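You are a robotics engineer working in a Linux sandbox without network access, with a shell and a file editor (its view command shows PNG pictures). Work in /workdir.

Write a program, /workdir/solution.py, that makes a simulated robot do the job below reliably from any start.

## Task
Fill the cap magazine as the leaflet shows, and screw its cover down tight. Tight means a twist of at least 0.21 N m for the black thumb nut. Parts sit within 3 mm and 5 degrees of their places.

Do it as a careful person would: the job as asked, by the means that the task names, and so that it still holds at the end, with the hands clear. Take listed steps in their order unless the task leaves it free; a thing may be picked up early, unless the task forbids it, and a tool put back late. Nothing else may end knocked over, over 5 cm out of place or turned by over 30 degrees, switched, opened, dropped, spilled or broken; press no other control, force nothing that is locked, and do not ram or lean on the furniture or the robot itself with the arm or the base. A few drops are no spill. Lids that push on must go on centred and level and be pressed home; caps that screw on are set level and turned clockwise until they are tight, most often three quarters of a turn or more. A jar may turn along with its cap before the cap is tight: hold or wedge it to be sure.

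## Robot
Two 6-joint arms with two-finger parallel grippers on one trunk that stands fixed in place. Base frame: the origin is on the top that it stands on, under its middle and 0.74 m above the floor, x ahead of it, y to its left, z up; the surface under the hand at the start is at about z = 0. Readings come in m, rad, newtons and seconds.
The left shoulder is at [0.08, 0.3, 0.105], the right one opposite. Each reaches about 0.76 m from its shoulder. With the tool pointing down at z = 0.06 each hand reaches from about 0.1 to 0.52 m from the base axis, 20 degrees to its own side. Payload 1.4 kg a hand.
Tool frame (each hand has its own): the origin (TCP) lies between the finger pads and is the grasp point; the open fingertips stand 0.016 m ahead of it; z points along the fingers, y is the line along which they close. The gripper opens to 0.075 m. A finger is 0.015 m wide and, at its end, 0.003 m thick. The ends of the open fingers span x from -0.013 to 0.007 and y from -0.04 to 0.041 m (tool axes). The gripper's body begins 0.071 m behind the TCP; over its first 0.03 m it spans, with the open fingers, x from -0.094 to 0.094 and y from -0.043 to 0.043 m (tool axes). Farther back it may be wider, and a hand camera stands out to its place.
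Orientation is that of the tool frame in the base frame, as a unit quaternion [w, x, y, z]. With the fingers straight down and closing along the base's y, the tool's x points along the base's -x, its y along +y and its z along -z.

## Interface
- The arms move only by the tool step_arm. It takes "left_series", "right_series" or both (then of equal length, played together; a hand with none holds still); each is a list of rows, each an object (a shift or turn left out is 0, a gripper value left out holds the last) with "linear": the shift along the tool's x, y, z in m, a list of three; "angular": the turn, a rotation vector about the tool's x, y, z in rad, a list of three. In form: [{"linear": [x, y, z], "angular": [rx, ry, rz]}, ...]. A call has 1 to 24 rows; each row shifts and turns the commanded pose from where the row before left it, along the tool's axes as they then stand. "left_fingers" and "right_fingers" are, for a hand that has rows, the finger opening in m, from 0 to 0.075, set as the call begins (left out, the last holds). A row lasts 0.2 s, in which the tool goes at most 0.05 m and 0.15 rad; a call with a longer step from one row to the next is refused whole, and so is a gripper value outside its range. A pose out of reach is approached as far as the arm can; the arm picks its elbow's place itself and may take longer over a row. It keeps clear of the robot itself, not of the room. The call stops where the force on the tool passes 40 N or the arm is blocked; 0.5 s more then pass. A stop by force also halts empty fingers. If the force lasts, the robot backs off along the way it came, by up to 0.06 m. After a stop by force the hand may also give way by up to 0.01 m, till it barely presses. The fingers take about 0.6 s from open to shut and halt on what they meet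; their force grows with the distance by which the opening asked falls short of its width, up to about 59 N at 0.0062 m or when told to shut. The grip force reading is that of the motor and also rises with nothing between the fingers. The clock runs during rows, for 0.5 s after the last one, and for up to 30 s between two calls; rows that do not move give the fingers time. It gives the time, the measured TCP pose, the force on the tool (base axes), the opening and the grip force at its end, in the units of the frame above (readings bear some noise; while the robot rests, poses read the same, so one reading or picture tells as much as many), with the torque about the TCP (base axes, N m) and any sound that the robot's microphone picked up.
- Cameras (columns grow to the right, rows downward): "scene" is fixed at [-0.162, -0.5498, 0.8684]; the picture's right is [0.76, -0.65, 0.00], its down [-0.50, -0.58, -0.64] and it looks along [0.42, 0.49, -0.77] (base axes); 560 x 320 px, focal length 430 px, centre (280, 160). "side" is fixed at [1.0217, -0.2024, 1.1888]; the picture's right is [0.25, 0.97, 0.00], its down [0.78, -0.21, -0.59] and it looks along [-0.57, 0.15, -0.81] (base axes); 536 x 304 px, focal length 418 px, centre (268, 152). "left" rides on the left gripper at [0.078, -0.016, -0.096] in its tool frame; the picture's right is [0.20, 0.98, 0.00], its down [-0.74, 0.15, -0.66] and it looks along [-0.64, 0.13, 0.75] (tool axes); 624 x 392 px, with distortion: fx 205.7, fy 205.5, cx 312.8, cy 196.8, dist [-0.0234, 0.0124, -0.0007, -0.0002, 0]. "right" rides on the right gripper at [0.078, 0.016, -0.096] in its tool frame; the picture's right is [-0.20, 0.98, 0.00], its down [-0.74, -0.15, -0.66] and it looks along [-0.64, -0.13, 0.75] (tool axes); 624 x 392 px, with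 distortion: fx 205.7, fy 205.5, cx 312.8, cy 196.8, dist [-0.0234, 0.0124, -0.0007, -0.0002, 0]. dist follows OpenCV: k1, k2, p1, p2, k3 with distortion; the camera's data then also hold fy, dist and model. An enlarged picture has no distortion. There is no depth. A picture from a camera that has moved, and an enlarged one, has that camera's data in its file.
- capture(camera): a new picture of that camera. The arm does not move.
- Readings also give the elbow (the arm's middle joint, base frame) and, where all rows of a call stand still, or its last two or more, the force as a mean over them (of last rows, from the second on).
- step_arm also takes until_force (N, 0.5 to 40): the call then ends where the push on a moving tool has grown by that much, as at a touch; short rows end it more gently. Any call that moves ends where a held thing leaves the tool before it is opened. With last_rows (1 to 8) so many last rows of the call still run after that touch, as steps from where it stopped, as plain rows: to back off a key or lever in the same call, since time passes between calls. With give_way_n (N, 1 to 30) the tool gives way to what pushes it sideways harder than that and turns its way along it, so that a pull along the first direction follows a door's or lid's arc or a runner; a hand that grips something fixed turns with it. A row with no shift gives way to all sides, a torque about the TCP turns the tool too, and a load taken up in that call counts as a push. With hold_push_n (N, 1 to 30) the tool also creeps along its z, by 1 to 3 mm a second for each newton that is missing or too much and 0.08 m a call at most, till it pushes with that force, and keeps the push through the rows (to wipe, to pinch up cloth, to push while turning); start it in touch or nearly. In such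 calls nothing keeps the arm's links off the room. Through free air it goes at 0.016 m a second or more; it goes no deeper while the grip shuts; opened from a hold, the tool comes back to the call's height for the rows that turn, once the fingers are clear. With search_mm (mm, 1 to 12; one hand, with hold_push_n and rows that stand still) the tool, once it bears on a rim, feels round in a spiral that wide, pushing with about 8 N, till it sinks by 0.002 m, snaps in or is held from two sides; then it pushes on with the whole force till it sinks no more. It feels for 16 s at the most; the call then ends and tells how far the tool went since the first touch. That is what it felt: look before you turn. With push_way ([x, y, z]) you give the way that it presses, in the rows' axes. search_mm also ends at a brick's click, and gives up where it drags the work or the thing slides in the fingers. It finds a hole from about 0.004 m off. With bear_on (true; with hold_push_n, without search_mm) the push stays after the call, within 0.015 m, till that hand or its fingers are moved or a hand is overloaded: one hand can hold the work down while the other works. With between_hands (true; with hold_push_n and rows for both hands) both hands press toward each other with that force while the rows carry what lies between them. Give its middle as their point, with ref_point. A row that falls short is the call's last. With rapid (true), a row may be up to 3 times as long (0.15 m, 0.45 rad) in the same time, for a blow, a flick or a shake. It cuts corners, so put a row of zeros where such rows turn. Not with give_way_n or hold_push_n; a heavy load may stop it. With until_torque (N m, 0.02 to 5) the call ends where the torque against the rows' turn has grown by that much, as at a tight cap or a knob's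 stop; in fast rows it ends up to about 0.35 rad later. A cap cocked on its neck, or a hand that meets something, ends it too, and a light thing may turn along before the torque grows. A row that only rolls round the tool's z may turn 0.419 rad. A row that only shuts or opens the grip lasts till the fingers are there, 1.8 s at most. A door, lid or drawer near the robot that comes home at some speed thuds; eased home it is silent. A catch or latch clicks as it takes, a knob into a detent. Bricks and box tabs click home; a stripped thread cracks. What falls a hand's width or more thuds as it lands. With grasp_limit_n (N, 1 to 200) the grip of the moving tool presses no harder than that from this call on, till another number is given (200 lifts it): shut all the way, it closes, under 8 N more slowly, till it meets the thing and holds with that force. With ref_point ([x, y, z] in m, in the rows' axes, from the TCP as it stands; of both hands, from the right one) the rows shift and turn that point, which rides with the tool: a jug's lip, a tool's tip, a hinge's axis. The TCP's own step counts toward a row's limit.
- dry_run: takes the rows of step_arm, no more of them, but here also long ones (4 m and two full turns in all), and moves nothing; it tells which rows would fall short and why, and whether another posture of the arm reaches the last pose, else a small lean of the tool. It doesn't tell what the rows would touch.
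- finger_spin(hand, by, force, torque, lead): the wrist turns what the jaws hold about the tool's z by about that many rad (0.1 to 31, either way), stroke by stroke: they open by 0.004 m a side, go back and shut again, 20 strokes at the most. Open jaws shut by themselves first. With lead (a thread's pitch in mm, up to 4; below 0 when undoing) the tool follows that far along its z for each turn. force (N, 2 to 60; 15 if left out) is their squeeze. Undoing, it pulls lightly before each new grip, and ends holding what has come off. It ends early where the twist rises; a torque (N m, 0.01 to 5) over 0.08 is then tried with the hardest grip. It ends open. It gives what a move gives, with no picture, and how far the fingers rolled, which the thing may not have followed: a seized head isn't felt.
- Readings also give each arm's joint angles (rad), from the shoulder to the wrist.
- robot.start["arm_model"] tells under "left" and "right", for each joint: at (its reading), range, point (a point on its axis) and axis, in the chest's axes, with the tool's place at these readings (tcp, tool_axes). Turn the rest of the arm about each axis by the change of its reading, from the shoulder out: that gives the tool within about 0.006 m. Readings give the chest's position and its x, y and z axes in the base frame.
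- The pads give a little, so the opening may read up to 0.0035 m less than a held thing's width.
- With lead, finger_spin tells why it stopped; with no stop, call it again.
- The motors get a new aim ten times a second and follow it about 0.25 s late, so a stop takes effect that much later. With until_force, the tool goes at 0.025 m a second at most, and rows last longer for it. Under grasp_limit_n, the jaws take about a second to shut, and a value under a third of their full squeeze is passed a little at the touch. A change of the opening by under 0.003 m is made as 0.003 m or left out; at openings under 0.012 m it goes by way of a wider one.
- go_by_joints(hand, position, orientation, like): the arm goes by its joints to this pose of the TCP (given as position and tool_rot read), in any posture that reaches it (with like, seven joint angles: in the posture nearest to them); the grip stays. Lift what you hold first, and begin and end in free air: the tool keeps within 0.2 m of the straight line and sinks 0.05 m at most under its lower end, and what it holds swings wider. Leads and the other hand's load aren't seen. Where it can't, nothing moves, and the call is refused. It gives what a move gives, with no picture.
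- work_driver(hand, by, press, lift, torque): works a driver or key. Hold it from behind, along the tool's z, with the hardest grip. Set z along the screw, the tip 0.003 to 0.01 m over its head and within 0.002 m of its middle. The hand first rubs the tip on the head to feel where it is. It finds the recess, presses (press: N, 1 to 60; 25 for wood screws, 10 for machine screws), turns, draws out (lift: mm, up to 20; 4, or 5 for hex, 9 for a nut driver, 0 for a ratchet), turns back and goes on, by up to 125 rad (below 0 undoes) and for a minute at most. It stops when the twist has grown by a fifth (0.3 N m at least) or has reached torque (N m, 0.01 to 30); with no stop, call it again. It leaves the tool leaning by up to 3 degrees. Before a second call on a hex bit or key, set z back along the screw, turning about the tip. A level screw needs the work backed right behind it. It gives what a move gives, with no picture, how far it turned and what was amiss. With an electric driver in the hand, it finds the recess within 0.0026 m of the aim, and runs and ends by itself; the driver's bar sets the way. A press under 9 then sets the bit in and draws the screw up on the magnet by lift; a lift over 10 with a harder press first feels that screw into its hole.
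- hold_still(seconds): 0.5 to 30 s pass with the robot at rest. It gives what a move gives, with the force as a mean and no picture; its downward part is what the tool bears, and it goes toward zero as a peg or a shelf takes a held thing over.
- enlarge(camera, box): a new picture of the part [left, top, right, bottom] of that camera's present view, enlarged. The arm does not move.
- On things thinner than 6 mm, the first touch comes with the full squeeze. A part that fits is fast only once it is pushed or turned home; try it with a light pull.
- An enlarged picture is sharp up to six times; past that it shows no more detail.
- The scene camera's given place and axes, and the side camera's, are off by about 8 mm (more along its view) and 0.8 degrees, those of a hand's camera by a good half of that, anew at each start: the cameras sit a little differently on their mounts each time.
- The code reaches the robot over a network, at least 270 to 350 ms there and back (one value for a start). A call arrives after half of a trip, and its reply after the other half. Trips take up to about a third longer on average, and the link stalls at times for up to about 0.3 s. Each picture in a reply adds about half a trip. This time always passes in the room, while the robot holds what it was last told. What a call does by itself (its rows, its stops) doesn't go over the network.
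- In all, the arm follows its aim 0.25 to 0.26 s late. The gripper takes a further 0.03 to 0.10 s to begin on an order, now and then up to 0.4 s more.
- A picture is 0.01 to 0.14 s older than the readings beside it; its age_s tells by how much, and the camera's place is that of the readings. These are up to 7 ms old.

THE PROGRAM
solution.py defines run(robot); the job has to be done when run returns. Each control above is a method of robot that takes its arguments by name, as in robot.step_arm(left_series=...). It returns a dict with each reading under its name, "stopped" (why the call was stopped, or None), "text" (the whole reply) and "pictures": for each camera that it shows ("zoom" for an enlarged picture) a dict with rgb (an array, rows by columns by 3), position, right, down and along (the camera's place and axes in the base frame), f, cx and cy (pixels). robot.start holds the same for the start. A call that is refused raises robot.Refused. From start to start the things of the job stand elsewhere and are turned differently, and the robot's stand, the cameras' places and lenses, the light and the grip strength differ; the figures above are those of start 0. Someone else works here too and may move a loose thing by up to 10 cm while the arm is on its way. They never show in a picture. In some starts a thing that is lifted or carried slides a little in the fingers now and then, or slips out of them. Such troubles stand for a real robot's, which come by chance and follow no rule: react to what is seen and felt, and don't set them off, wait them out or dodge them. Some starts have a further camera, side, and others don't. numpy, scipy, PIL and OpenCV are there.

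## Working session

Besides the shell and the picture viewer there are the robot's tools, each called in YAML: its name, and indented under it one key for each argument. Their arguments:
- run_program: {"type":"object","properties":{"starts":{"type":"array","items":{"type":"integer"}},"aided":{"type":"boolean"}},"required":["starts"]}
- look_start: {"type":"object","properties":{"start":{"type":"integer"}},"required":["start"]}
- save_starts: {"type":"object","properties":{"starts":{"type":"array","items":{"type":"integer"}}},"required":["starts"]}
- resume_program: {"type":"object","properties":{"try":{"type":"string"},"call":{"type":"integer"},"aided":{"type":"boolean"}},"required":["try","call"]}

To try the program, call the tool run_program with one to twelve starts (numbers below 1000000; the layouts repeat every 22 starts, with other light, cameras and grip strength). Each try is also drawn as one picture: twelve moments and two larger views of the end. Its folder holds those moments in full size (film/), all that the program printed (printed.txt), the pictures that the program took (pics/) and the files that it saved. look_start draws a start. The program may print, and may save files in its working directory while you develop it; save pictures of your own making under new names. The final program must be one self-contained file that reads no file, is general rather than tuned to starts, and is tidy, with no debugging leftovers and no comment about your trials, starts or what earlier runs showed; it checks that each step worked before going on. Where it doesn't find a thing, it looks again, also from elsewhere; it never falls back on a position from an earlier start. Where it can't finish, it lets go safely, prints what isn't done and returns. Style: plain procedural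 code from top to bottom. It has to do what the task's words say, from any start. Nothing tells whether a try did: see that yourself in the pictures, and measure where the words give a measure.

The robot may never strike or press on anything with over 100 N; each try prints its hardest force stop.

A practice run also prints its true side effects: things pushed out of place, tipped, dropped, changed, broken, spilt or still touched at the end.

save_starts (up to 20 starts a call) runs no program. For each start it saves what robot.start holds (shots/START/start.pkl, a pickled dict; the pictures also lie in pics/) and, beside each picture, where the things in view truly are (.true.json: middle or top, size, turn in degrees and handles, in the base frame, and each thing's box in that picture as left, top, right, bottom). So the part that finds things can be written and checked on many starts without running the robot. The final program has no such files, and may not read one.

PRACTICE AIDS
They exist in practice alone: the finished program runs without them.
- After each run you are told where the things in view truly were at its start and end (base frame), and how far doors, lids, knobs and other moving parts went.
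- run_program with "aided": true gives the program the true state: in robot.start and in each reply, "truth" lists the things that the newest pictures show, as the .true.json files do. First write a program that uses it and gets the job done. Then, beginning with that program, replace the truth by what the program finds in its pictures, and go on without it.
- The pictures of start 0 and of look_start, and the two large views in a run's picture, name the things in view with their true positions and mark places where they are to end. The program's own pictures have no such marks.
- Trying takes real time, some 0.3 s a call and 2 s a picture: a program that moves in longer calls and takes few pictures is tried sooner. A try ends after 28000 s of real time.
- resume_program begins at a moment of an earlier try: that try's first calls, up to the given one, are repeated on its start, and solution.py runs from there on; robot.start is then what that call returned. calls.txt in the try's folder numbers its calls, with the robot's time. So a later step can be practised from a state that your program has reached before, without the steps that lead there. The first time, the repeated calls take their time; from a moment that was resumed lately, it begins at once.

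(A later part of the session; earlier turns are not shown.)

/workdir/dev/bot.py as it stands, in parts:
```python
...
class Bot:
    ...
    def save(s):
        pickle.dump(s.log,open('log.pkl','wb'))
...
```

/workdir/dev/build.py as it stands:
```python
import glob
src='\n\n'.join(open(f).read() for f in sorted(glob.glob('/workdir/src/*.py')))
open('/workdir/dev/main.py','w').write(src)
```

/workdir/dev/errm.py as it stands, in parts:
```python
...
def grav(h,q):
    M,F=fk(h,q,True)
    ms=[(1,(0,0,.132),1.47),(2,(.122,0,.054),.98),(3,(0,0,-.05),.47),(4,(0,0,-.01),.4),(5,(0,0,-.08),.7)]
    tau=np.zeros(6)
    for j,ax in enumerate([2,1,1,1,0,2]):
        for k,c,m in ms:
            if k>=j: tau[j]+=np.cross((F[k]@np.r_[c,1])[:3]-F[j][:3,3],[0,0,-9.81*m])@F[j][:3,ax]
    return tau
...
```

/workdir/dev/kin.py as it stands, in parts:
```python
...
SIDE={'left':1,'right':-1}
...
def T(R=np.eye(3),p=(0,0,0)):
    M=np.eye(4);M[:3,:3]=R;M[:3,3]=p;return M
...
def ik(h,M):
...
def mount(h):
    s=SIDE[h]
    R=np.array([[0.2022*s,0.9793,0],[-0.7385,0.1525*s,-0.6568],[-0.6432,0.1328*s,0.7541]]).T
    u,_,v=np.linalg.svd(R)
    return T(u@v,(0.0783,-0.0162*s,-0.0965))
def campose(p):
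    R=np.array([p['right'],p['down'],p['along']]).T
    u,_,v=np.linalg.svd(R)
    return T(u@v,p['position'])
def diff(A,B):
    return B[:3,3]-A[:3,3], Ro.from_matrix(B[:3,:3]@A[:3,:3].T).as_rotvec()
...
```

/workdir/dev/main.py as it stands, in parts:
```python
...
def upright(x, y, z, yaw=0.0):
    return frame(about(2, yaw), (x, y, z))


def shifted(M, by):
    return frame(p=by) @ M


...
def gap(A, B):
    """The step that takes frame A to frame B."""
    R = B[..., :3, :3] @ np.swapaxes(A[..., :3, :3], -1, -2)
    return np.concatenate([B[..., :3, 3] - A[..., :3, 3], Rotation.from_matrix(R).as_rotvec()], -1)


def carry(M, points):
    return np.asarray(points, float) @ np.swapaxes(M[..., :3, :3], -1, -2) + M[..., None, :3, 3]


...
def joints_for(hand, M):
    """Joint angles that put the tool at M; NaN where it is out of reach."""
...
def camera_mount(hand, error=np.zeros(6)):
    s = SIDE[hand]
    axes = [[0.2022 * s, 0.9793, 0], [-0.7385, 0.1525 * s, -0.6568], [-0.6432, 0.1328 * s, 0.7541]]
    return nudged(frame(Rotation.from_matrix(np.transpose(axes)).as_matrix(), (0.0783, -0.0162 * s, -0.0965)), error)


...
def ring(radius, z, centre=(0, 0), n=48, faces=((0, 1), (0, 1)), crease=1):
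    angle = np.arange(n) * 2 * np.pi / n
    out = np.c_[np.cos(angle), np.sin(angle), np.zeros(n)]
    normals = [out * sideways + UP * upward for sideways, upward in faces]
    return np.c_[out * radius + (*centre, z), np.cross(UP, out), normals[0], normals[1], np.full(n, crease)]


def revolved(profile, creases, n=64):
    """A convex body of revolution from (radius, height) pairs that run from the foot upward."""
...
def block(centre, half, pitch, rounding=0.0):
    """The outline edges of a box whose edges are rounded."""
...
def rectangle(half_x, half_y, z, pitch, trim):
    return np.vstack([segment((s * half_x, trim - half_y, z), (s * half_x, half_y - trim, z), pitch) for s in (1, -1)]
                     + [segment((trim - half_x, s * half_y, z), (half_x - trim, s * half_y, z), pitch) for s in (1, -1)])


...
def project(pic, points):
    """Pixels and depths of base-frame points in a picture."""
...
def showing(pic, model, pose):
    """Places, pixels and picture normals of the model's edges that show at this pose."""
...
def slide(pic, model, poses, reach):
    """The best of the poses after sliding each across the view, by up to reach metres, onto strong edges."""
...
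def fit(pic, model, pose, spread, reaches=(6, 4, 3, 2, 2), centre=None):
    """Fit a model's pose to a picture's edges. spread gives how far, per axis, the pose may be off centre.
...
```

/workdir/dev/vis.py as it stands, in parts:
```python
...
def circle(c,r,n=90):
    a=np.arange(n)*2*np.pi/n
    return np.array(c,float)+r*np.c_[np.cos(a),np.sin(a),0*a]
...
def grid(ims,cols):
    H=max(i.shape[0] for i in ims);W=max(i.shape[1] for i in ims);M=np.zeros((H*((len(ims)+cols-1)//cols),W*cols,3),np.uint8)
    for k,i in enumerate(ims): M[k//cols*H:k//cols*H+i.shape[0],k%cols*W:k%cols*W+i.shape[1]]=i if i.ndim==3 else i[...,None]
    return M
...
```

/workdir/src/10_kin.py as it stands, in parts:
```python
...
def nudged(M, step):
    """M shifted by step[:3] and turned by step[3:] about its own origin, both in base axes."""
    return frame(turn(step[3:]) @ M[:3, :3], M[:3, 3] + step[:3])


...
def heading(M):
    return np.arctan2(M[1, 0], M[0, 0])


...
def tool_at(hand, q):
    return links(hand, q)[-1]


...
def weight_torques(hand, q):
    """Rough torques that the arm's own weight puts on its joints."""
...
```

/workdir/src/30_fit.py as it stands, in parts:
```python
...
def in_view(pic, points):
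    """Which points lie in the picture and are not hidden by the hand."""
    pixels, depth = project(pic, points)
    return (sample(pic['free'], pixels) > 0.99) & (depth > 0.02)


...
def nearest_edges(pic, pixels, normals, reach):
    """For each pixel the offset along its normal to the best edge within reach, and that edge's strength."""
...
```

```bash
cd /workdir && cat /tmp/f2.py | head -60; python3 - <<'E'
import pickle,sys
sys.path.insert(0,'dev')
from kin import *
L=pickle.load(open('runs/006_start0/log.pkl','rb'))
print([(i,e['cam'][0],e['tag'],e['box'],e['state'][e['cam']+'_opening']) for i,e in enumerate(L[:16])])
print({k:v for k,v in L[0]['pic'].items() if k!='rgb'})
# joint dead band
for run in ('006_start0','006_start1','006_start19'):
  L=[e for e in pickle.load(open('runs/%s/log.pkl'%run,'rb')) if e['tag']=='view']
  for h in SIDE:
    E=[e for e in L if e['cam']==h]
    qc=np.array([ik(h,e['cmd'][h]) for e in E]);qr=np.array([ik(h,campose(e['pic'])@np.linalg.inv(mount(h))) for e in E])
    d=(qr-qc)[1:]*1e3;s=np.sign(np.diff(qc,axis=0))
    print(run,h,'mean',d.mean(0).round(1),'along dir',(d*s).mean(0).round(1),'sd',(d*s).std(0).round(1))
E
```

```text
import sys;sys.path.insert(0,'/workdir/dev')
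from main import *
import pickle,vis
from scipy.sparse import lil_matrix
np.set_printoptions(precision=2,suppress=True,linewidth=170)
V,pics=pickle.load(open('/tmp/fing.pkl','rb'))
V[5]=(-.022,0,-.018);V[:,1]=np.maximum(V[:,1],0)
V=np.array([V,V])
SEG=[(0,1),(1,2),(3,4),(4,5),(0,3)]
def model(V,h,g,idx=False):
    out=[];ids=[]
    for f,s in enumerate((SIDE[h],-SIDE[h])):
        W=(V[f]+(0,g/2,0))*(1,s,1)
        for a,b in SEG:
            n={(0,3):4,(3,4):8}.get((a,b),14);t=(np.arange(n)+1)/(n+1)
            P=W[a]+np.outer(t,W[b]-W[a]);N=np.array([1.,0,-1]) if a!=3 and a!=4 else np.array([0,-s,0.])
            if a in(3,4) and g<0.01: N=np.array([-1.,0,0])
            if (a,b)==(0,3) and g<0.01: pass
            out.append(np.c_[P,np.tile(np.r_[unit(W[b]-W[a]),N,N,1],(n,1))])
    return np.vstack(out)
keys=sorted({p['key'] for p in pics});E={k:np.zeros(6) for k in keys}
for p in pics: p['free']=np.ones(p['rgb'].shape[:2],np.float32);p['pose']=camera_mount(p['h'])
for k in keys:
    p=[p for p in pics if p['key']==k][0];m=model(V,p['h'],p['g'])
    M=slide(p,m,[np.eye(4)],0.009);M,_,sh=fit(p,m,M,[.004]*3+[.008]*3,(6,4,3,2),centre=np.eye(4));E[k]=gap(p['pose'],inv(M)@p['pose'])
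for it in range(5):
    obs=[]
    for p in pics:
        p['pose']=camera_mount(p['h'],E[p['key']]);m=model(V,p['h'],p['g'])
        eye=p['pose'][:3,3];vs=(np.sum(m[:,6:9]*(eye-m[:,:3]),1)>0.002);px=project(p,m[:,:3])[0];vs&=in_view(p,m[:,:3]);t=unit(project(p,m[:,:3]+1e-4*m[:,3:6])[0]-px);n=t[:,::-1]*(1,-1)
        o,s=nearest_edges(p,px,n,[8,5,3,2,2][it]*(1 if p['f']>300 else .6));vs&=s>0.1
        obs.append((p,vs,(px+o[:,None]*n)[vs],n[vs]))
    def res(x):
        V=x[:36].reshape(2,6,3)*1e-3;e=x[36:].reshape(-1,6)*1e-3;out=[]
        for p,vs,tg,n in obs:
            q=dict(p,pose=camera_mount(p['h'],e[keys.index(p['key'])]));out.append(np.sum((project(q,model(V,p['h'],p['g'])[vs,:3])[0]-tg)*n,1)/.5)
        return np.r_[np.concatenate(out),(e/np.r_[[.0025]*3,[.005]*3]).ravel(),(V[0]-V[1]).ravel()/.0003,V[:,3:5,1].ravel()/.001,(V[:,2,2]+.04)/1e-4,(V[:,5,2]+.018)/1e-4,(V[:,0,2]-V[:,3,2])/2e-4,(V[:,0,0]-V[:,3,0])/2e-4]
    x=np.r_[V.ravel(),np.concatenate([E[k] for k in keys])]*1e3
    for gn in range(3):
        r0=res(x);J=np.zeros((len(r0),len(x)));rows=np.cumsum([0]+[o[1].sum() for o in obs])
        for j in range(36): d=x.copy();d[j]+=1e-3;J[:,j]=(res(d)-r0)/1e-3
        for j in range(6):
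            d=x.copy();d[36+j::6]+=1e-3;c=(res(d)-r0)/1e-3
            for i,o in enumerate(obs): J[rows[i]:rows[i+1],36+6*keys.index(o[0]['key'])+j]=c[rows[i]:rows[i+1]]
            for i in range(len(keys)): J[rows[-1]+6*i+j,36+6*i+j]=c[rows[-1]+6*i+j]
        w=np.ones(len(r0));w[:rows[-1]]=1/(1+(r0[:rows[-1]]/[4,3,2,1.5,1.5][it])**2)/4
        x-=np.linalg.solve(J.T@(J*w[:,None])+1e-2*np.eye(len(x)),J.T@(w*r0))
    V=x[:36].reshape(2,6,3)*1e-3;E=dict(zip(keys,x[36:].reshape(-1,6)*1e-3));print(it,np.median(abs(r0[:rows[-1]]))*.5*1.48)
print(V*1e3)
for h in SIDE: A=np.array([E[k] for k in keys if k[1]==h])*1e3;print(h,A.mean(0),A.std(0),abs(A).max(0))
for s in(0,1,19): print(s,E[s,'left']*1e3,E[s,'right']*1e3)
ims=[]
for p in [pics[i] for i in(0,2,4,6)]:
    p['pose']=camera_mount(p['h'],E[p['key']]);im=(255*(p['rgb']/255.)**.55).astype(np.uint8)
    for u in project(p,model(V,p['h'],p['g'])[:,:3])[0]: cv2.circle(im,tuple(np.round(u).astype(int)),1,(255,0,255),-1)
    ims.append(im[100:])
vis.save(vis.grid(ims,2))
[(0, 'l', 'finger', None, 0.075), (1, 'l', 'finger', [200, 110, 440, 260], 0.075), (2, 'l', 'finger', None, 0.045), (3, 'l', 'finger', [200, 110, 440, 260], 0.045), (4, 'l', 'finger', None, 0.0201), (5, 'l', 'finger', [200, 110, 440, 260], 0.0201), (6, 'l', 'finger', None, 0.0), (7, 'l', 'finger', [200, 110, 440, 260], 0.0), (8, 'l', 'view', None, 0.075), (9, 'l', 'view', None, 0.075), (10, 'l', 'view', None, 0.075), (11, 'l', 'view', None, 0.075), (12, 'l', 'view', None, 0.075), (13, 'l', 'view', None, 0.075), (14, 'l', 'view', None, 0.075), (15, 'l', 'view', None, 0.075)]
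{'position': array([0.3207, 0.2803, 0.2171]), 'right': array([-0.2022,  0.9794,  0.0004]), 'down': array([0.7514, 0.1548, 0.6414]), 'along': array([ 0.6281,  0.13  , -0.7672]), 'f': 205.7, 'cx': 312.8, 'cy': 196.8, 'fy': 205.5, 'dist': array([-0.0234,  0.0124, -0.0007, -0.0002,  0.    ]), 'model': 'radial', 'age_s': 0.025}
006_start0 left mean [-0.5 -1.1  1.5 -0.3  1.4  1. ] along dir [-2.4 -4.1 -4.8 -6.  -2.6 -3.6] sd [3.9 5.  6.5 4.8 3.2 4. ]
006_start0 right mean [ 0.7  0.6  3.4 -5.4  1.8 -1. ] along dir [-2.3 -5.4 -4.6 -4.6 -2.8 -5.5] sd [ 4.7  6.6 11.   7.8  2.9  4.7]
006_start1 left mean [ 0.9 -0.9 -2.8  4.2 -0.1  1.6] along dir [-2.6 -3.6 -2.2 -2.4 -2.1 -2.2] sd [3.4 5.4 8.5 6.8 2.6 4. ]
006_start1 right mean [ 1.5 -4.  10.  -8.6  1.4 -0.7] along dir [-1.6 -4.4 -3.6 -4.4 -2.6 -3.1] sd [ 4.1  6.9 13.4  9.3  2.8  4.2]
006_start19 left mean [-0.2  0.3 -0.4  1.3  2.5  1.9] along dir [-1.9 -4.8 -4.7 -4.6 -2.1 -5. ] sd [2.4 5.2 6.5 4.  3.5 4.1]
006_start19 right mean [-2.1 -2.7  5.9 -3.9  1.1  0.4] along dir [-1.7 -3.9 -1.6 -4.1 -2.4 -2.5] sd [3.4 4.1 7.9 5.6 2.9 3.7]
```

```bash
cd /workdir && cat > /tmp/a.py <<'E'
import sys;sys.path.insert(0,'/workdir/dev')
from main import *
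import pickle,vis
L=pickle.load(open('runs/006_start0/log.pkl','rb'))
ims=[]
for i in (0,4):
    e=L[i];p=dict(e['pic']);g=e['state']['left_opening'];p['pose']=camera_mount('left',np.array([6.75,-0.22,-2.02, 2.9,1.2,-1.6])*1e-3)
    im=(255*(p['rgb']/255.)**.6).astype(np.uint8)
    for s in (1,-1):
        V=np.array([(6.1,2.85,15.3),(6.4,7.6,-12.3),(6.6,19,-40),(5.85,.1,15.2),(-6,-.1,14),(-33.9,.95,-18),(6.6,1,-40),(-6,3,14),(6.6,33,-70),(6.6,1,-70),(-60,1,-48)])*1e-3
        W=(V+(0,g/2,0))*(1,s,1)
        for k,u in enumerate(project(p,W)[0]): cv2.circle(im,tuple(np.round(u).astype(int)),1,(255,0,255),-1);cv2.putText(im,str(k),tuple(np.round(u).astype(int)),0,.35,(255,255,0))
    ims.append(im)
vis.save(vis.grid(ims,2))
E
python3 dev/build.py; python3 /tmp/a.py
```

```text
(no output)
```

View /tmp/m.png

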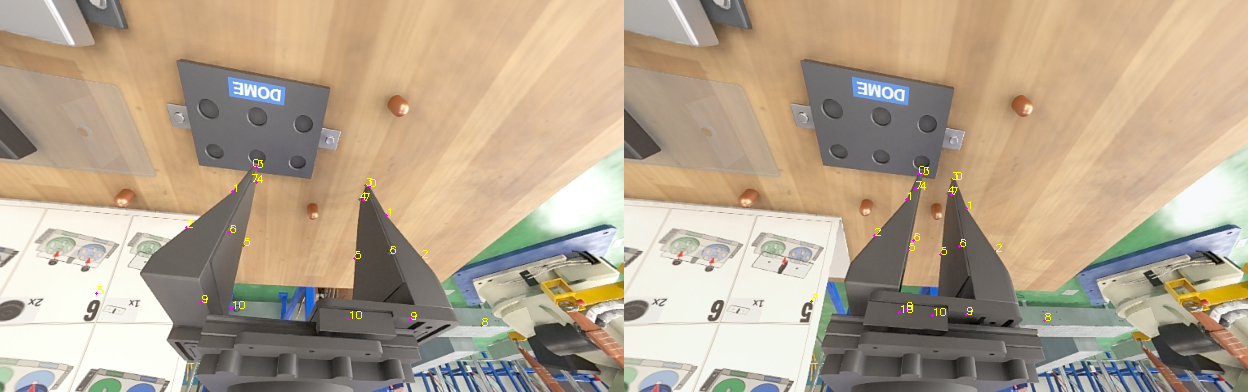

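```bash
cd /workdir && cat > /tmp/dims.py <<'E'
import sys;sys.path.insert(0,'/workdir/dev')
from main import *
import pickle,vis,kin
np.set_printoptions(precision=2,suppress=True,linewidth=170)
L=pickle.load(open('runs/007_start0/log.pkl','rb'))
ME={'left':np.array([6.75,-0.22,-2.02, 2.9,1.2,-1.6])*1e-3,'right':np.array([-2.62,2.96,0.04,-1.1,-7.9,-3.7])*1e-3}
FH=np.array([(7,3.5,16),(7,-.5,16),(-7,-.5,15),(-7,3.5,15),(7,28,-55),(7,-0.5,-70),(7,20,-72),(-75,-0.5,-62),(-75,15,-70)])*1e-3
def mask(p,tool,g):
    m=np.ones(p['rgb'].shape[:2],np.float32)
    for P in [(FH+(0,g/2,0))*(1,s,1) for s in(1,-1)]+[np.array(list(product((-.094,.012),(-.046,.046),(-.1,-.064))))]:
        cv2.fillConvexPoly(m,cv2.convexHull(np.round(project(p,carry(tool,P))[0]).astype(np.int32)),0)
    return cv2.erode(m,np.ones((5,5)),borderValue=0)
def mag(d):
    out=[]
    for s in(1,-1):
        m=np.vstack([ring(d[0],0,n=72),revolved([(d[2],0),(d[2],d[3]-d[4]),(d[2]-d[4],d[3])],(0,1,2),32),revolved([(d[5],d[3]),(d[5],d[6]-d[7]),(d[5]-d[7],d[6])],(2,),24)])
        m[:,1]+=s*d[1];out.append(m)
    return np.vstack(out)
def drum(d):
    return np.vstack([revolved([(d[0],0),(d[0],d[1])],(0,1),96),revolved([(d[2],d[1]),(d[2],d[3])],(0,1),40),ring(d[4],d[3],n=24)]+[ring(d[6],d[1],d[5]*np.array([np.cos(a),np.sin(a)]),n=24) for a in np.arange(5)*2*np.pi/5])
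def dome(d):
    a=np.linspace(0,np.pi/2*.94,10)
    return revolved([(d[0],0)]+[(d[0]*np.cos(t),d[1]+(d[2]-d[1])*np.sin(t)) for t in a],(0,))
def flat(d): return revolved([(d[0],0),(d[0],d[1]),(d[2],d[3])],(0,1,2))
def nut(d): return np.vstack([revolved([(d[0],d[1]),(d[0],d[2])],(0,1)),ring(d[3],d[2],n=20)])
def cover(d): return np.vstack([rectangle(d[0],d[1],d[2],.004,.008),ring(d[3],d[2],(d[4],0),20),ring(d[3],d[2],(-d[4],0),20),block(np.array([0,0,(d[7]+d[2])/2-d[8]/2]),np.array([d[5],d[6],(d[7]-d[2])/2+d[8]/2]),.002,d[8])])
MOD={'mag':(mag,[.05,.062,.007,.029,.0012,.004,.041,.0007],upright(.31,.005,.03,.016)),
 'drum':(drum,[.048,.014,.012,.03,.0073,.034,.0093],upright(.191,.221,0,np.radians(70))),
 'dome':(dome,[.008,.015,.023],upright(.361,.38,0)),'flat':(flat,[.008,.0205,.0055,.023],upright(.377,-.412,0)),
 'nut':(nut,[.015,.005,.015,.004],upright(.291,-.269,0)),'cover':(cover,[.115,.052,.004,.0049,.062,.008,.028,.026,.002],upright(.443,.005,0,np.radians(-89)))}
MOD['spindle']=MOD['mag']
def prep(e,err=None):
    h=e['cam'];p=dict(e['pic']);T0=kin.campose(p)@inv(camera_mount(h));q=joints_for(h,T0);p['q']=q;p['h']=h
    tool=T0 if err is None else true_tool(h,q,err[h]);p['pose']=tool@camera_mount(h,ME[h] if err is None else err[h][6:12]);p['free']=mask(p,tool,e['state'][h+'_opening']);return p
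def over(p,m,M):
    im=p['rgb'].copy()
    for u in showing(p,m,M)[1]: cv2.circle(im,tuple(np.round(u*16).astype(int)),10,(255,0,255),-1,cv2.LINE_AA,4)
    return im
if __name__=='__main__':
  ims=[];R=[]
  for e in L:
    if e['tag'] not in('mag',):continue
    f,d,M0=MOD[e['tag']];m=f(d);p=prep(e)
    M=slide(p,m,[shifted(M0,(0,0,z))@upright(0,0,0,a) for a in np.radians([-6,-3,0,3,6]) for z in(-.012,0,.012)],.035)
    M,I,sh=fit(p,m,M,[.02]*3+[.08]*3,(12,8,6,4,3,2,2));print(p['h'],round(sh,2),gap(M0,M)*1e3,np.sqrt(np.diag(inv(I)))*1e3);R.append((e,M,I,sh));ims.append(over(p,m,M))
  pickle.dump([(M,I,sh) for e,M,I,sh in R],open('/tmp/magfits.pkl','wb'))
  vis.save(vis.grid([ims[i] for i in(0,5,17,22)],2))
E
time python3 /tmp/dims.py
```

```text
left 0.72 [-16.18  -8.76   4.96 -34.7   49.62  -8.85] [0.15 0.28 0.32 2.41 3.67 1.37]
left 0.45 [-17.27  -0.25   3.59  -7.04  25.4   27.55] [0.6  1.05 1.18 7.1  7.11 4.34]
left 0.85 [-13.6   -3.92   2.63 -24.78  59.77  -1.53] [0.12 0.08 0.34 3.63 4.   1.64]
left 0.79 [-16.4   -3.55   1.57 -21.75  54.01  -5.13] [0.15 0.23 0.29 2.66 3.91 1.58]
left 0.83 [-12.02  -6.27   8.2  -45.39  50.23  -1.93] [0.1  0.09 0.36 3.7  3.52 1.58]
left 0.74 [-17.55  -0.55  -5.16  -8.95  55.97  -6.32] [0.17 0.23 0.33 2.67 4.23 1.79]
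left 0.79 [-15.19   2.25  -5.45  -5.55  58.16  -8.64] [0.11 0.09 0.36 3.55 4.22 1.37]
left 0.79 [-12.63  -5.27   6.17 -38.7   57.54   2.35] [0.1  0.1  0.44 4.96 3.76 1.44]
left 0.72 [-14.69  -9.     4.1  -36.08  48.77 -14.02] [0.21 0.18 0.38 3.16 4.31 2.14]
left 0.69 [-16.51  -3.54   0.67 -18.9   45.23  -4.34] [0.16 0.29 0.5  3.35 4.35 1.78]
left 0.77 [-14.72  -7.47   7.74 -34.52  52.86   1.21] [0.13 0.22 0.36 3.2  4.52 1.53]
left 0.74 [-15.69   3.11  -6.69  -2.78  49.09  -2.55] [0.11 0.12 0.39 4.37 4.78 1.5 ]
left 0.61 [-14.1   -3.13   4.22 -26.21  52.77   1.93] [0.12 0.26 0.27 2.23 3.9  1.65]
left 0.81 [-16.09  -6.69   3.12 -27.85  54.35 -15.94] [0.1  0.1  0.41 4.72 4.5  1.36]
right 0.42 [  6.92 -17.54   1.85 -40.76  -7.11  37.32] [0.3  0.28 0.54 5.29 5.86 4.9 ]
right 0.7 [ -1.39 -16.64   2.75 -31.29 -11.72 -89.  ] [0.12 0.09 0.17 2.18 3.82 1.69]
right 0.8 [ -6.1  -17.93  -2.39 -49.11  33.08 -91.82] [0.14 0.08 0.26 2.29 3.77 1.71]
right 0.81 [ -3.18 -15.1    5.45  -4.68 -20.69 -76.42] [0.09 0.12 0.72 7.74 5.9  1.42]
right 0.8 [ -8.29 -16.69  -4.58 -66.08  49.94 -89.27] [0.1  0.1  0.31 3.12 4.36 1.71]
right 0.25 [ -0.39 -30.99   4.6   17.38 -32.92  66.58] [0.3  0.17 0.51 5.   8.4  4.06]
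right 0.85 [ -8.18  -6.56  -6.6  -20.1   92.39 -87.16] [0.1  0.1  0.32 3.13 4.29 1.32]
right 0.74 [ -5.27 -13.13  -6.78 -39.42  57.47 -91.43] [0.11 0.08 0.23 2.74 3.8  1.48]
right 0.35 [ -4.67  -7.3  -20.56  13.62  12.37  26.7 ] [ 0.38  0.39  0.87  8.62 10.7   4.51]
right 0.56 [-15.54 -14.43   1.15 -51.58  43.44 -88.31] [0.1  0.12 0.6  6.53 4.19 1.33]
right 0.73 [ -4.05 -16.56  -1.9  -60.54  14.58 -83.9 ] [0.1  0.11 0.27 2.9  3.52 1.42]
right 0.73 [  5.2  -21.62   7.67 -34.79 -16.24  36.21] [ 4.27  0.37  0.48  4.11  4.34 68.39]
right 0.39 [  6.21  -5.73 -23.95 -31.48  25.36  79.96] [0.48 0.47 0.76 5.99 9.42 4.57]
right 0.8 [-12.81 -22.43  -2.75 -69.63  56.48 -85.51] [0.15 0.12 0.34 2.38 3.91 1.68]
real	0m2.717s
user	0m2.701s
sys	0m0.164s
```

View /tmp/m.png

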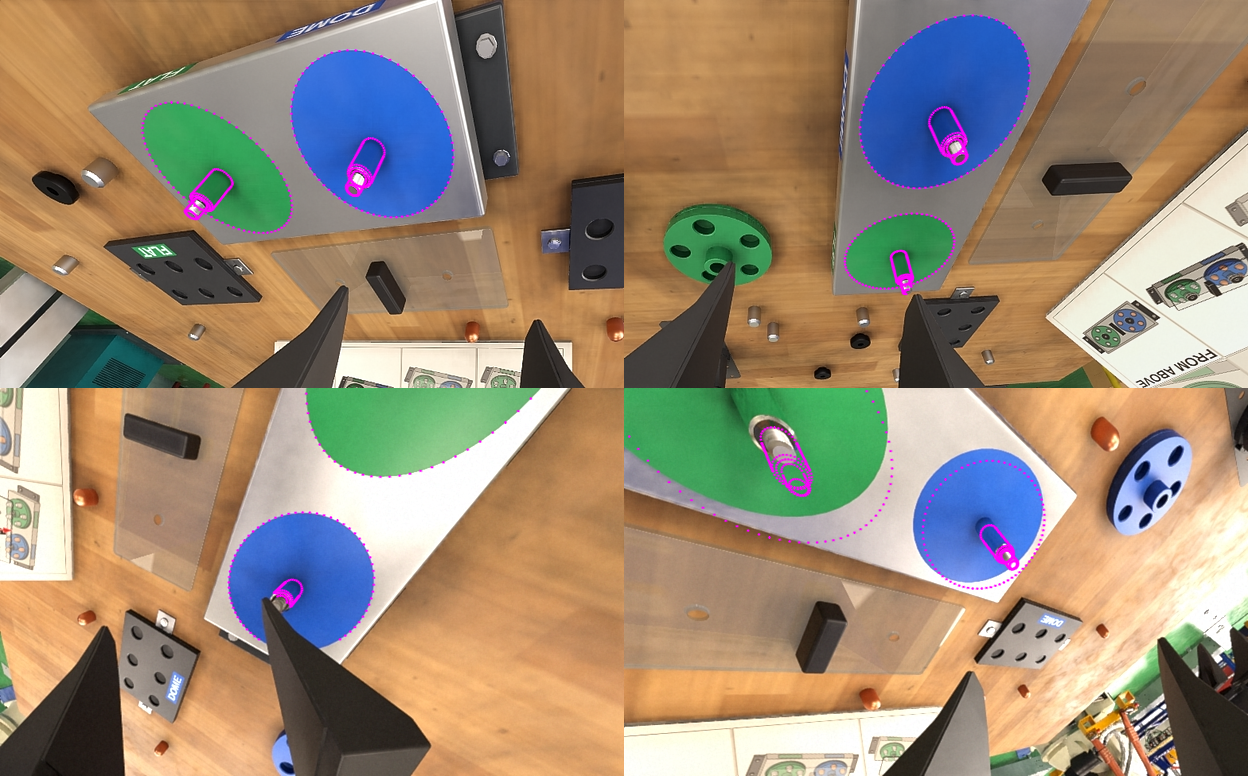

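```bash
cd /workdir && cat > /tmp/dims2.py <<'E'
import sys;sys.path.insert(0,'/tmp')
import dims
from dims import *
import errm
print(errm.grav('left',np.array([.1,.5,1.3,.5,.4,.3])),weight_torques('left',np.array([.1,.5,1.3,.5,.4,.3])))
def true_tool(h,q,e): return tool_at(h,q+e[:6]+weight_torques(h,q)*np.r_[0,e[12:16],0])
dims.true_tool=true_tool
MEAN=np.r_[np.zeros(12),.0005,.003,.008,.008];SD=np.r_[[.04]*6,[.0004]*3,[.002]*3,.001,.003,.008,.008]
def mean(h): return MEAN+np.r_[np.zeros(6),ME[h],np.zeros(4)]
def ba(S,err,Ms,free):
    def unpack(x):
        e={'left':x[:16],'right':x[16:32]};M={k:(nudged(Ms[k],x[32+6*i:38+6*i])) for i,k in enumerate(Ms)};return e,M
    Q={h:np.array([s['q'] for s in S if s['h']==h]) for h in SIDE}
    def res(x,raw=False):
        e,M=unpack(x);out=[]
        for h in SIDE:
            ss=[s for s in S if s['h']==h];C=true_tool(h,Q[h],e[h])@camera_mount(h,e[h][6:12])
            g=gap(C@np.array([s['Z'] for s in ss]),np.array([M[s['k']] for s in ss]))
            out.append(g if raw else np.einsum('nij,nj->ni',np.array([s['W'] for s in ss]),g))
        if raw: return np.vstack(out)
        return np.r_[np.vstack(out).ravel(),np.concatenate([(e[h]-mean(h))/SD for h in SIDE]),np.concatenate([x[32+6*i:38+6*i]/free[k] for i,k in enumerate(Ms)])]
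    r=least_squares(res,np.r_[err['left'],err['right'],np.zeros(6*len(Ms))],loss='soft_l1',x_scale=.001)
    return *unpack(r.x),res(r.x,True),r
def sight(p,k,M,I):
    cov=inv(I+np.eye(6)*1e-2*np.r_[[1e4]*3,[1]*3]);d=M[:3,3]-p['pose'][:3,3];A=np.eye(6);A[:3,3:]=np.cross(np.eye(3),d).T
    cov=cov+A@np.diag(np.square([.0004]*3+[.002]*3))@A.T
    return dict(h=p['h'],q=p['q'],k=k,Z=inv(p['pose'])@M,W=np.linalg.cholesky(inv(cov)).T)
F=pickle.load(open('/tmp/magfits.pkl','rb'));E=[e for e in L if e['tag']=='mag']
S=[sight(prep(e),'mag',M,I) for e,(M,I,sh) in zip(E,F) if sh>.68 and inv(I)[0,0]<1e-6]
Ms={k:MOD[k][2] for k in MOD if k!='spindle'};free={k:np.array([3e-4,3e-4,1e-5,1e-5,1e-5,.005]) for k in Ms};free['mag']=np.array([.02,.02,.01,1e-5,1e-5,.1])
err,M2,R,r=ba(S,{h:mean(h) for h in SIDE},Ms,free)
D={k:np.array(MOD[k][1]) for k in Ms}
for it in range(3):
    S=[];fits=[]
    for e in L:
        k={'spindle':'mag'}.get(e['tag'],e['tag'])
        if k not in Ms: continue
        p=prep(e,err);m=MOD[k][0](D[k]);M=slide(p,m,[M2[k]],.008 if it==0 else .003)
        M,I,sh=fit(p,m,M,[.005]*3+[.01]*3,(8,6,4,3,2,2))
        if sh>.5: S.append(sight(p,k,M,I));fits.append((k,p,M))
        if it==2 and k!='mag': print(k,round(sh,2),gap(M2[k],M)*1e3)
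    err,M2,R,r=ba(S,err,Ms,free)
    print(len(S),'mag',M2['mag'][:3,3]*1e3,heading(M2['mag']),'mad',1.48e3*np.median(abs(R),0))
    for k in Ms:
        d=D[k];f=MOD[k][0];N=np.eye(len(d))*1/.001**2;b=np.zeros(len(d))
        for kk,p,M in fits:
            if kk!=k: continue
            m=f(d);eye=carry(inv(M),[p['pose'][:3,3]])[0]
            a,c=(np.sum(m[:,j:j+3]*(eye-m[:,:3]),1)>0 for j in(6,9));v=((a!=c)|(a&(m[:,12]>0)))&in_view(p,carry(M,m[:,:3]))
            _,px,n=showing(p,m,M);o,s=nearest_edges(p,px,n,4);w=np.clip((s-.025)/.08,0,1)/(1+(o/1.5)**2)**2
            J=[]
            for j in range(len(d)):
                m2=f(d+np.eye(len(d))[j]*1e-7);J.append(np.sum((project(p,carry(M,m2[v,:3]))[0]-px)*n,1)/1e-7 if len(m2)==len(m) else 0*o)
            J=np.array(J).T;P=np.array([np.sum((project(p,carry(nudged(M,np.eye(6)[j]*1e-6),m[v,:3]))[0]-px)*n,1)/1e-6 for j in range(6)]).T
            A=np.c_[J,P];H=A.T@(A*w[:,None]);g=A.T@(w*o);nd=len(d);H[nd:,nd:]+=np.diag(1/np.square([.0007]*3+[.003]*3))*10;g[nd:]+=10*gap(M,M2[k])/np.square([.0007]*3+[.003]*3)*(it>0)
            K=H[:nd,nd:]@inv(H[nd:,nd:]);N+=H[:nd,:nd]-K@H[nd:,:nd];b+=g[:nd]-K@g[nd:]
        D[k]=d+np.linalg.solve(N,b)
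        if it==2: print(k,D[k]*1e3)
for h in SIDE: print(np.degrees(err[h][:6]),err[h][6:12]*1e3,err[h][12:]*1e3)
for k in Ms: print(k,gap(Ms[k],M2[k])*1e3)
pickle.dump((err,M2,D,S,R),open('/tmp/ba0.pkl','wb'))
ims=[]
for k in('mag','drum','dome','flat','nut','cover'):
    fs=[f for f in fits if f[0]==k]
    if k=='mag': fs=[f for f in fs if f[1]['f']>700]
    for _,p,M in (fs[len(fs)//2],fs[-1]): ims.append(cv2.resize(over(p,MOD[k][0](D[k]),M)[:,118:506],(312,312),interpolation=cv2.INTER_AREA))
vis.save(vis.grid(ims,4))
E
time python3 /tmp/dims2.py
```

```text
[ 0.   10.4   6.32  1.17 -0.15  0.  ] [ 0.   10.55  6.4   1.19 -0.15  0.  ]
48 mag [305.14   2.78  30.93] 0.002683478082596079 mad [0.84 0.56 0.69 5.09 4.37 3.93]
49 mag [304.83   0.84  31.53] -0.0017963940902482624 mad [0.79 0.78 0.72 4.47 4.19 4.16]
drum 0.48 [-1.06  1.35  1.73  1.7   2.12 -0.39]
drum 0.66 [-0.05  0.41  0.56  2.43 -0.59  0.14]
drum 0.69 [ 0.67  0.76  1.86  1.52 -1.28  0.57]
drum 0.67 [ 0.73 -0.32  1.77 -3.36 -0.99 -0.32]
drum 0.64 [-0.06  0.57  0.45  2.85  2.93  1.06]
dome 1.0 [  0.93  -0.67  -0.55   0.66 -11.7   -0.85]
dome 0.99 [ 0.29  0.84  1.17  5.59  0.39 -0.26]
dome 1.0 [ 0.21  0.05  0.71  7.44  2.55 -0.01]
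dome 0.98 [ 0.42 -0.44  1.35  3.62 -1.11  0.17]
dome 0.94 [-0.08  0.14  1.11  3.88 -0.6  -0.07]
cover 1.0 [ 0.48 -0.59  1.02 -4.16  0.53 -2.66]
cover 0.94 [ 0.77  0.57 -0.04 -1.65  3.37  2.22]
cover 0.97 [ 1.43 -0.87  0.66 -3.22 -0.92 -1.43]
cover 0.8 [ 1.38 -0.13 -0.59 -2.9   2.39 -2.  ]
cover 0.83 [ 0.45 -0.88  0.26 -1.35 -0.8  -0.19]
flat 0.15 [ 3.55  2.19  1.52  1.81  0.91 -0.01]
flat 0.08 [ 0.33  2.35  4.33  0.38 -0.56 -0.  ]
flat 0.06 [ 1.69  1.96  0.91 -1.16  0.2  -0.  ]
flat 0.07 [ 3.84  1.34  1.6  -0.13 -0.24 -0.  ]
flat 0.8 [-1.97  1.94  1.53 -6.67 -3.76  0.11]
nut 0.1 [ 1.53 -1.21  2.79  0.89  1.1  -0.  ]
nut 0.64 [ 1.08  3.3   1.44 -5.83  0.99  0.01]
nut 0.26 [ 3.95  3.28 -4.48  0.62  0.59  0.05]
nut 0.72 [ 5.98  2.08 -2.21 -1.81 -8.06 -0.1 ]
nut 0.78 [ 3.    2.62 -1.58 -4.73  1.96 -0.08]
51 mag [304.97   1.4   31.16] -0.0012706542371384393 mad [0.7  0.67 0.6  4.08 3.59 2.08]
mag [49.96 62.17  6.95 30.23  1.01  3.87 41.36  0.86]
drum [48.29 13.52 12.   29.73  7.32 34.17  9.36]
dome [ 7.95 14.14 22.73]
flat [ 7.43 21.86  5.36 24.82]
nut [14.12  5.68 14.99  4.15]
cover [115.29  52.11   3.84   4.4   62.31   7.16  28.82  24.87  -0.54]
[-1.22 -0.63  0.51 -1.61  2.85 -0.47] [ 6.97 -0.24 -1.95  2.75  0.56 -1.6 ] [ 0.81 -0.66  8.11  9.57]
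[ 0.2  -2.8   0.18 -3.22  2.44  3.64] [-2.61  3.51 -0.23  0.17 -9.47 -4.94] [ 3.52  4.16  0.81 19.16]
mag [ -5.03  -3.6    1.16  -0.     0.   -17.27]
drum [ 4.78  1.98  0.   -0.    0.   -0.47]
dome [ 5.8   1.72 -0.    0.   -0.    0.02]
flat [-0.16  0.21  0.   -0.   -0.   -0.04]
nut [ 2.91  2.28 -0.   -0.    0.   -0.05]
cover [ 4.26  0.38 -0.   -0.    0.    1.25]
real	0m29.216s
user	0m29.952s
sys	0m3.083s
```

View /tmp/m.png

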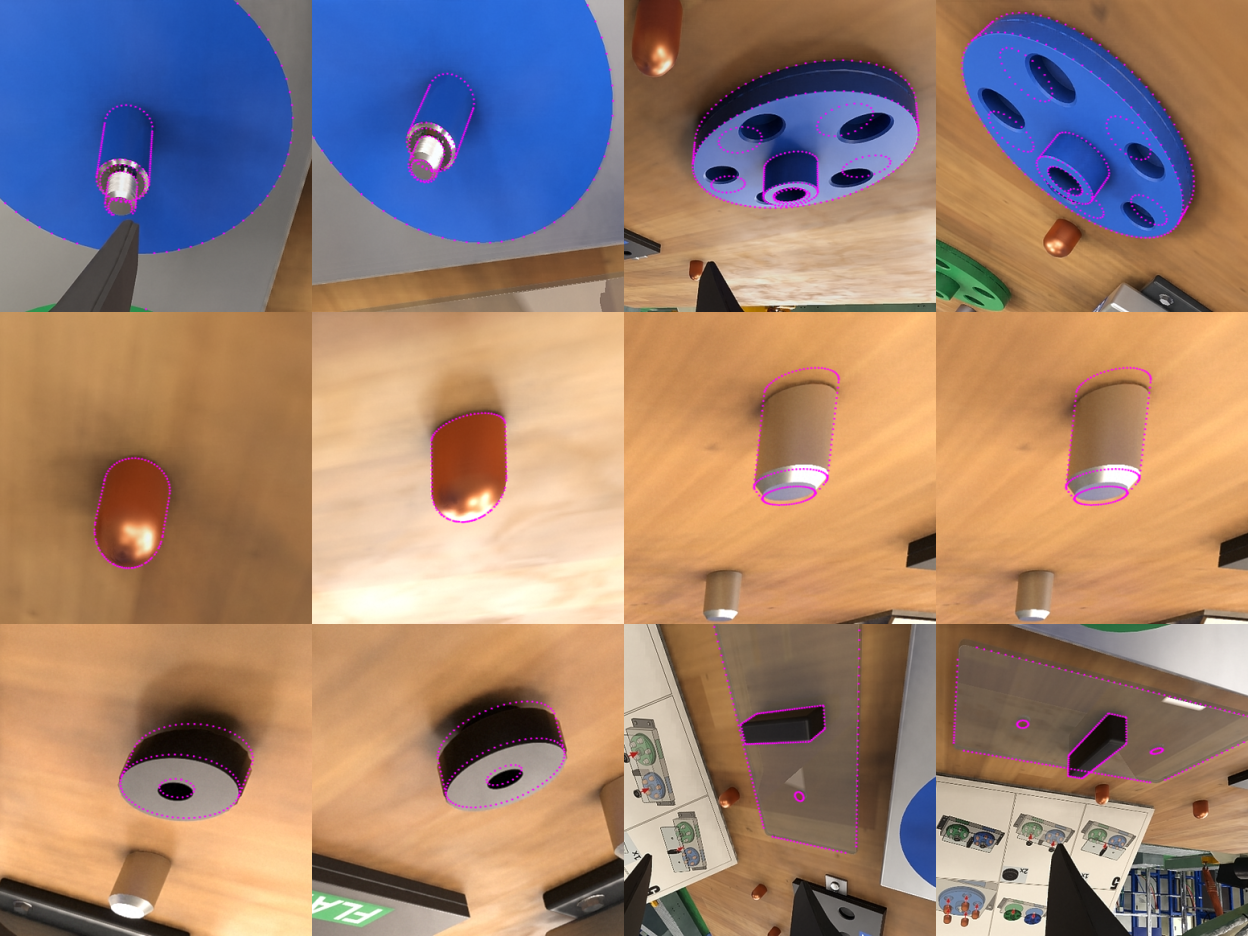

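```bash
cd /workdir && python3 - <<'E'
import re
s=open('/tmp/dims2.py').read()
a=s.index('def ba(');b=s.index('def sight(')
s=s[:a]+'''def ba(S,err,Ms,free,cur=None):
    keys=list(Ms);M=dict(cur or Ms);err=dict(err);n=32+6*len(keys)
    for it in range(8):
        H=np.zeros((n,n));b=np.zeros(n);raw=[]
        for a,h in enumerate(SIDE):
            ss=[s for s in S if s['h']==h];Q=np.array([s['q'] for s in ss]);Z=np.array([s['Z'] for s in ss]);T=np.array([M[s['k']] for s in ss])
            f=lambda e:gap(T,true_tool(h,Q,e)@camera_mount(h,e[6:12])@Z)
            g=f(err[h]);J=np.stack([(f(err[h]+1e-6*d)-g)/1e-6 for d in np.eye(16)],2);raw.append(g)
            for s,gi,Ji in zip(ss,g,J):
                A=s['W']@np.c_[Ji,-np.eye(6)];r=s['W']@gi;w=1/(1+r@r/(16*max(1,100/4**it)));i=np.r_[16*a:16*a+16,32+6*keys.index(s['k'])+np.arange(6)]
                H[np.ix_(i,i)]+=w*A.T@A;b[i]-=w*A.T@r
        P=1/np.square(np.concatenate([SD,SD]+[free[k] for k in keys]));x=np.linalg.solve(H+np.diag(P),b+P*np.concatenate([mean(h)-err[h] for h in SIDE]+[gap(M[k],Ms[k]) for k in keys]))
        err={h:err[h]+x[16*a:16*a+16] for a,h in enumerate(SIDE)};M={k:nudged(M[k],x[32+6*i:38+6*i]) for i,k in enumerate(keys)}
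    return err,M,np.vstack(raw),None
'''+s[b:]
s=s.replace("M=slide(p,m,[M2[k]],.008 if it==0 else .003)","M=slide(p,m,[M2[k]],.014 if it<2 else .003)")
s=s.replace("for it in range(3):","for it in range(4):").replace("it==2","it==3").replace("if it==3 and k!='mag'","if it==3 and k in('flat','nut','drum')")
s=s.replace("        d=D[k];f=MOD","        if it<2: break\n        d=D[k];f=MOD")
open('/tmp/dims2.py','w').write(s)
s=open('/tmp/dims.py').read().replace("np.radians(70)","np.radians(70+18)").replace(".008,.028,.026,.002]",".008,.029,.026,.002]")
open('/tmp/dims.py','w').write(s)
E
time python3 /tmp/dims2.py
```

```text
[ 0.   10.4   6.32  1.17 -0.15  0.  ] [ 0.   10.55  6.4   1.19 -0.15  0.  ]
52 mag [301.82   1.26  30.72] -0.00488446020950805 mad [1.33 0.93 0.85 6.66 6.31 5.07]
54 mag [301.5    1.02  31.17] -0.005690211136010904 mad [1.08 1.01 0.8  4.59 4.53 1.7 ]
49 mag [301.32   1.92  31.36] -0.003903244909243794 mad [0.86 0.82 0.67 4.8  5.65 2.24]
drum 0.46 [-0.08  3.35  1.52  3.41  2.54 -0.02]
drum 0.63 [ 0.67  1.11  0.17  2.68 -0.51 -0.16]
drum 0.66 [ 2.15  3.66  0.71 -0.1  -1.25  0.03]
drum 0.65 [ 2.66  2.54  0.56 -5.75 -0.52  0.23]
drum 0.61 [ 0.8  -0.47 -0.46  2.79  3.13  0.99]
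flat 0.15 [3.55 3.7  3.15 0.66 0.24 0.  ]
flat 0.07 [ 0.03 -0.87 -0.16  0.3  -0.23 -0.  ]
flat 0.07 [-0.9   3.42  1.08 -0.03  0.17  0.01]
flat 0.06 [ 3.75  1.22  2.31 -0.1  -0.14 -0.  ]
flat 0.4 [-1.04  5.73  2.82 -5.17 -3.24  0.06]
nut 0.1 [ 3.35 -1.37  1.61  0.09  0.09  0.  ]
nut 0.31 [-2.16  4.13 -2.3  -2.98 -3.34 -0.1 ]
nut 0.22 [ 2.07  4.35 -2.6  -1.67 -0.88 -0.06]
nut 0.74 [ 4.39  3.4  -0.91  3.51 -4.36 -0.35]
nut 0.77 [ 0.64  3.16 -0.59 -1.59  6.79 -0.08]
49 mag [301.68   2.22  31.27] -0.00268590085833495 mad [0.92 0.88 0.58 4.78 4.32 1.9 ]
mag [49.93 62.13  6.94 29.88  1.    3.89 41.33  0.86]
drum [48.11 13.52 11.97 29.58  7.3  34.17  9.58]
dome [ 7.9  14.23 22.63]
flat [ 8.  20.5  5.5 23. ]
nut [13.64  8.46 17.33  3.98]
cover [115.22  51.99   4.03   4.42  62.24   7.34  29.4   25.51   0.85]
[-1.44 -1.48  0.97 -1.59  2.82 -0.32] [ 7.   -0.29 -2.25  1.98 -0.38 -1.45] [ 1.52  0.11  4.53 14.77]
[ 0.6  -3.46  0.91 -3.46  2.39  3.12] [ -2.63   3.44  -0.34   0.57 -10.13  -5.28] [ 3.91  3.96  0.   20.4 ]
mag [ -8.32  -2.78   1.27   0.     0.   -18.69]
drum [ 0.49  0.58 -0.   -0.    0.    0.02]
dome [1.23 0.07 0.   0.   0.   0.07]
flat [0. 0. 0. 0. 0. 0.]
nut [ 0.35  0.41 -0.   -0.    0.    0.01]
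cover [ 0.52  0.41 -0.   -0.    0.   -0.68]Traceback (most recent call last):
  File "/tmp/dims2.py", line 67, in <module>
    for _,p,M in (fs[len(fs)//2],fs[-1]): ims.append(cv2.resize(over(p,MOD[k][0](D[k]),M)[:,118:506],(312,312),interpolation=cv2.INTER_AREA))
                  ~~^^^^^^^^^^^^
IndexError: list index out of range

real	0m28.417s
user	0m24.506s
sys	0m4.103s
```

View /tmp/m.png

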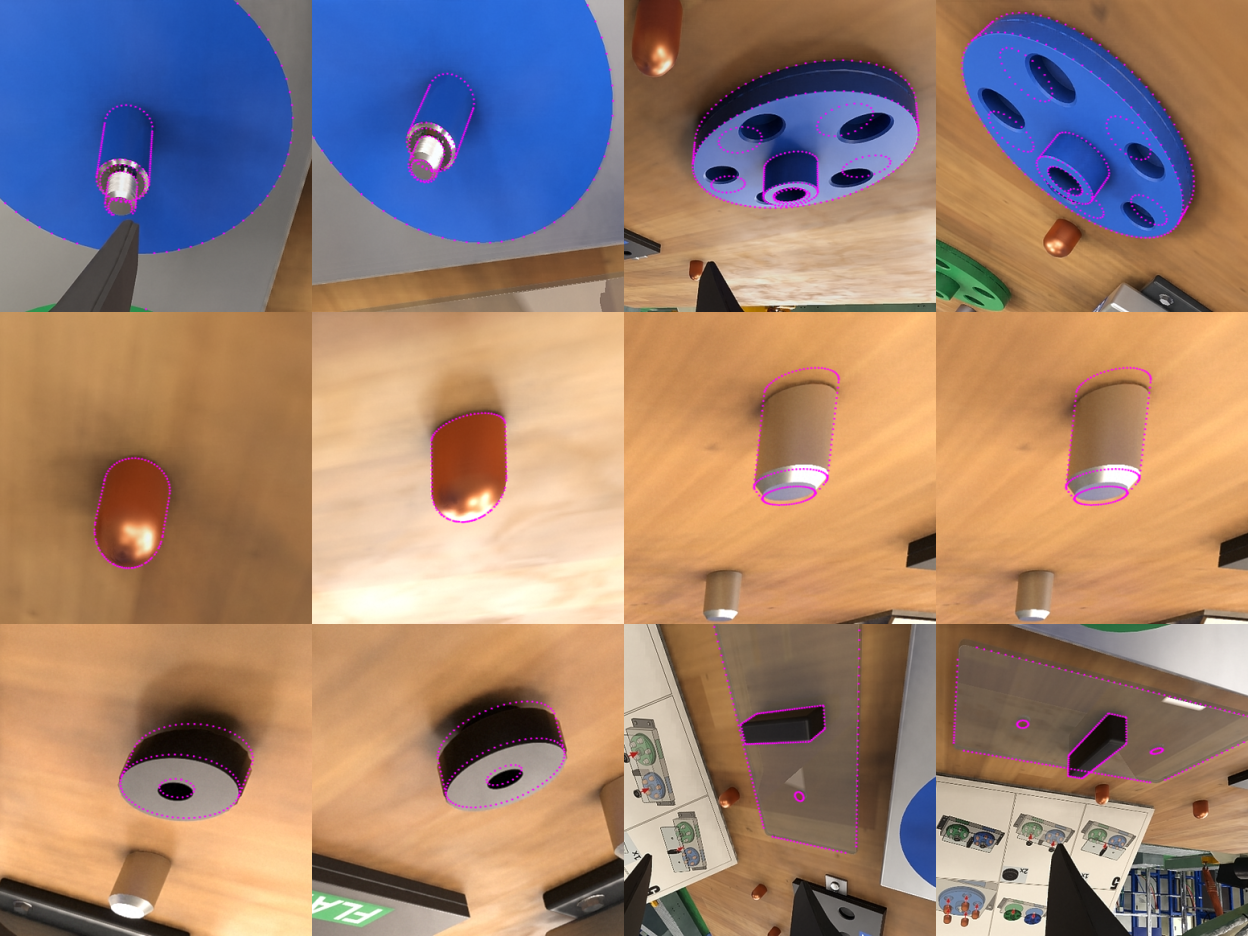

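```bash
cd /workdir && cat > /tmp/b.py <<'E'
import sys;sys.path.insert(0,'/tmp')
import dims
from dims import *
def true_tool(h,q,e): return tool_at(h,q+e[:6]+weight_torques(h,q)*np.r_[0,e[12:16],0])
dims.true_tool=true_tool
err,M2,D,S,R=pickle.load(open('/tmp/ba0.pkl','rb'))
ims=[]
for e in L:
    k=e['tag']
    if k in('flat','nut','drum'):
        p=prep(e,err);im=over(p,MOD[k][0](MOD[k][1]),M2[k]);print(k,e['box'],p['rgb'].shape,round(p['f']),p['free'].mean());ims.append(cv2.resize(im,None,fx=250/im.shape[1],fy=250/im.shape[1],interpolation=cv2.INTER_AREA))
vis.save(vis.grid(ims,5))
E
python3 /tmp/b.py
```

```text
drum [332, 0, 584, 202] (388, 624, 3) 391 0.9781506
drum [342, 0, 555, 181] (388, 624, 3) 437 0.9833465
drum [190, 61, 343, 214] (388, 624, 3) 517 0.91639817
drum [312, 22, 509, 218] (388, 624, 3) 403 0.9657101
drum [101, 0, 300, 157] (388, 624, 3) 503 0.9833465
flat [255, 73, 332, 150] (388, 624, 3) 1026 0.9833465
flat [303, 60, 370, 127] (388, 624, 3) 1175 0.9833465
flat [279, 44, 356, 122] (388, 624, 3) 1009 0.9833465
flat [311, 60, 390, 139] (388, 624, 3) 997 0.9833465
flat [378, 41, 486, 149] (388, 624, 3) 730 0.9833465
nut [113, 0, 250, 138] (388, 624, 3) 572 0.9833465
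nut [205, 69, 289, 153] (388, 624, 3) 938 0.9833465
nut [358, 0, 483, 115] (388, 624, 3) 685 0.9833465
nut [388, 66, 506, 184] (388, 624, 3) 670 0.94448435
nut [325, 73, 404, 152] (388, 624, 3) 998 0.9831772
```

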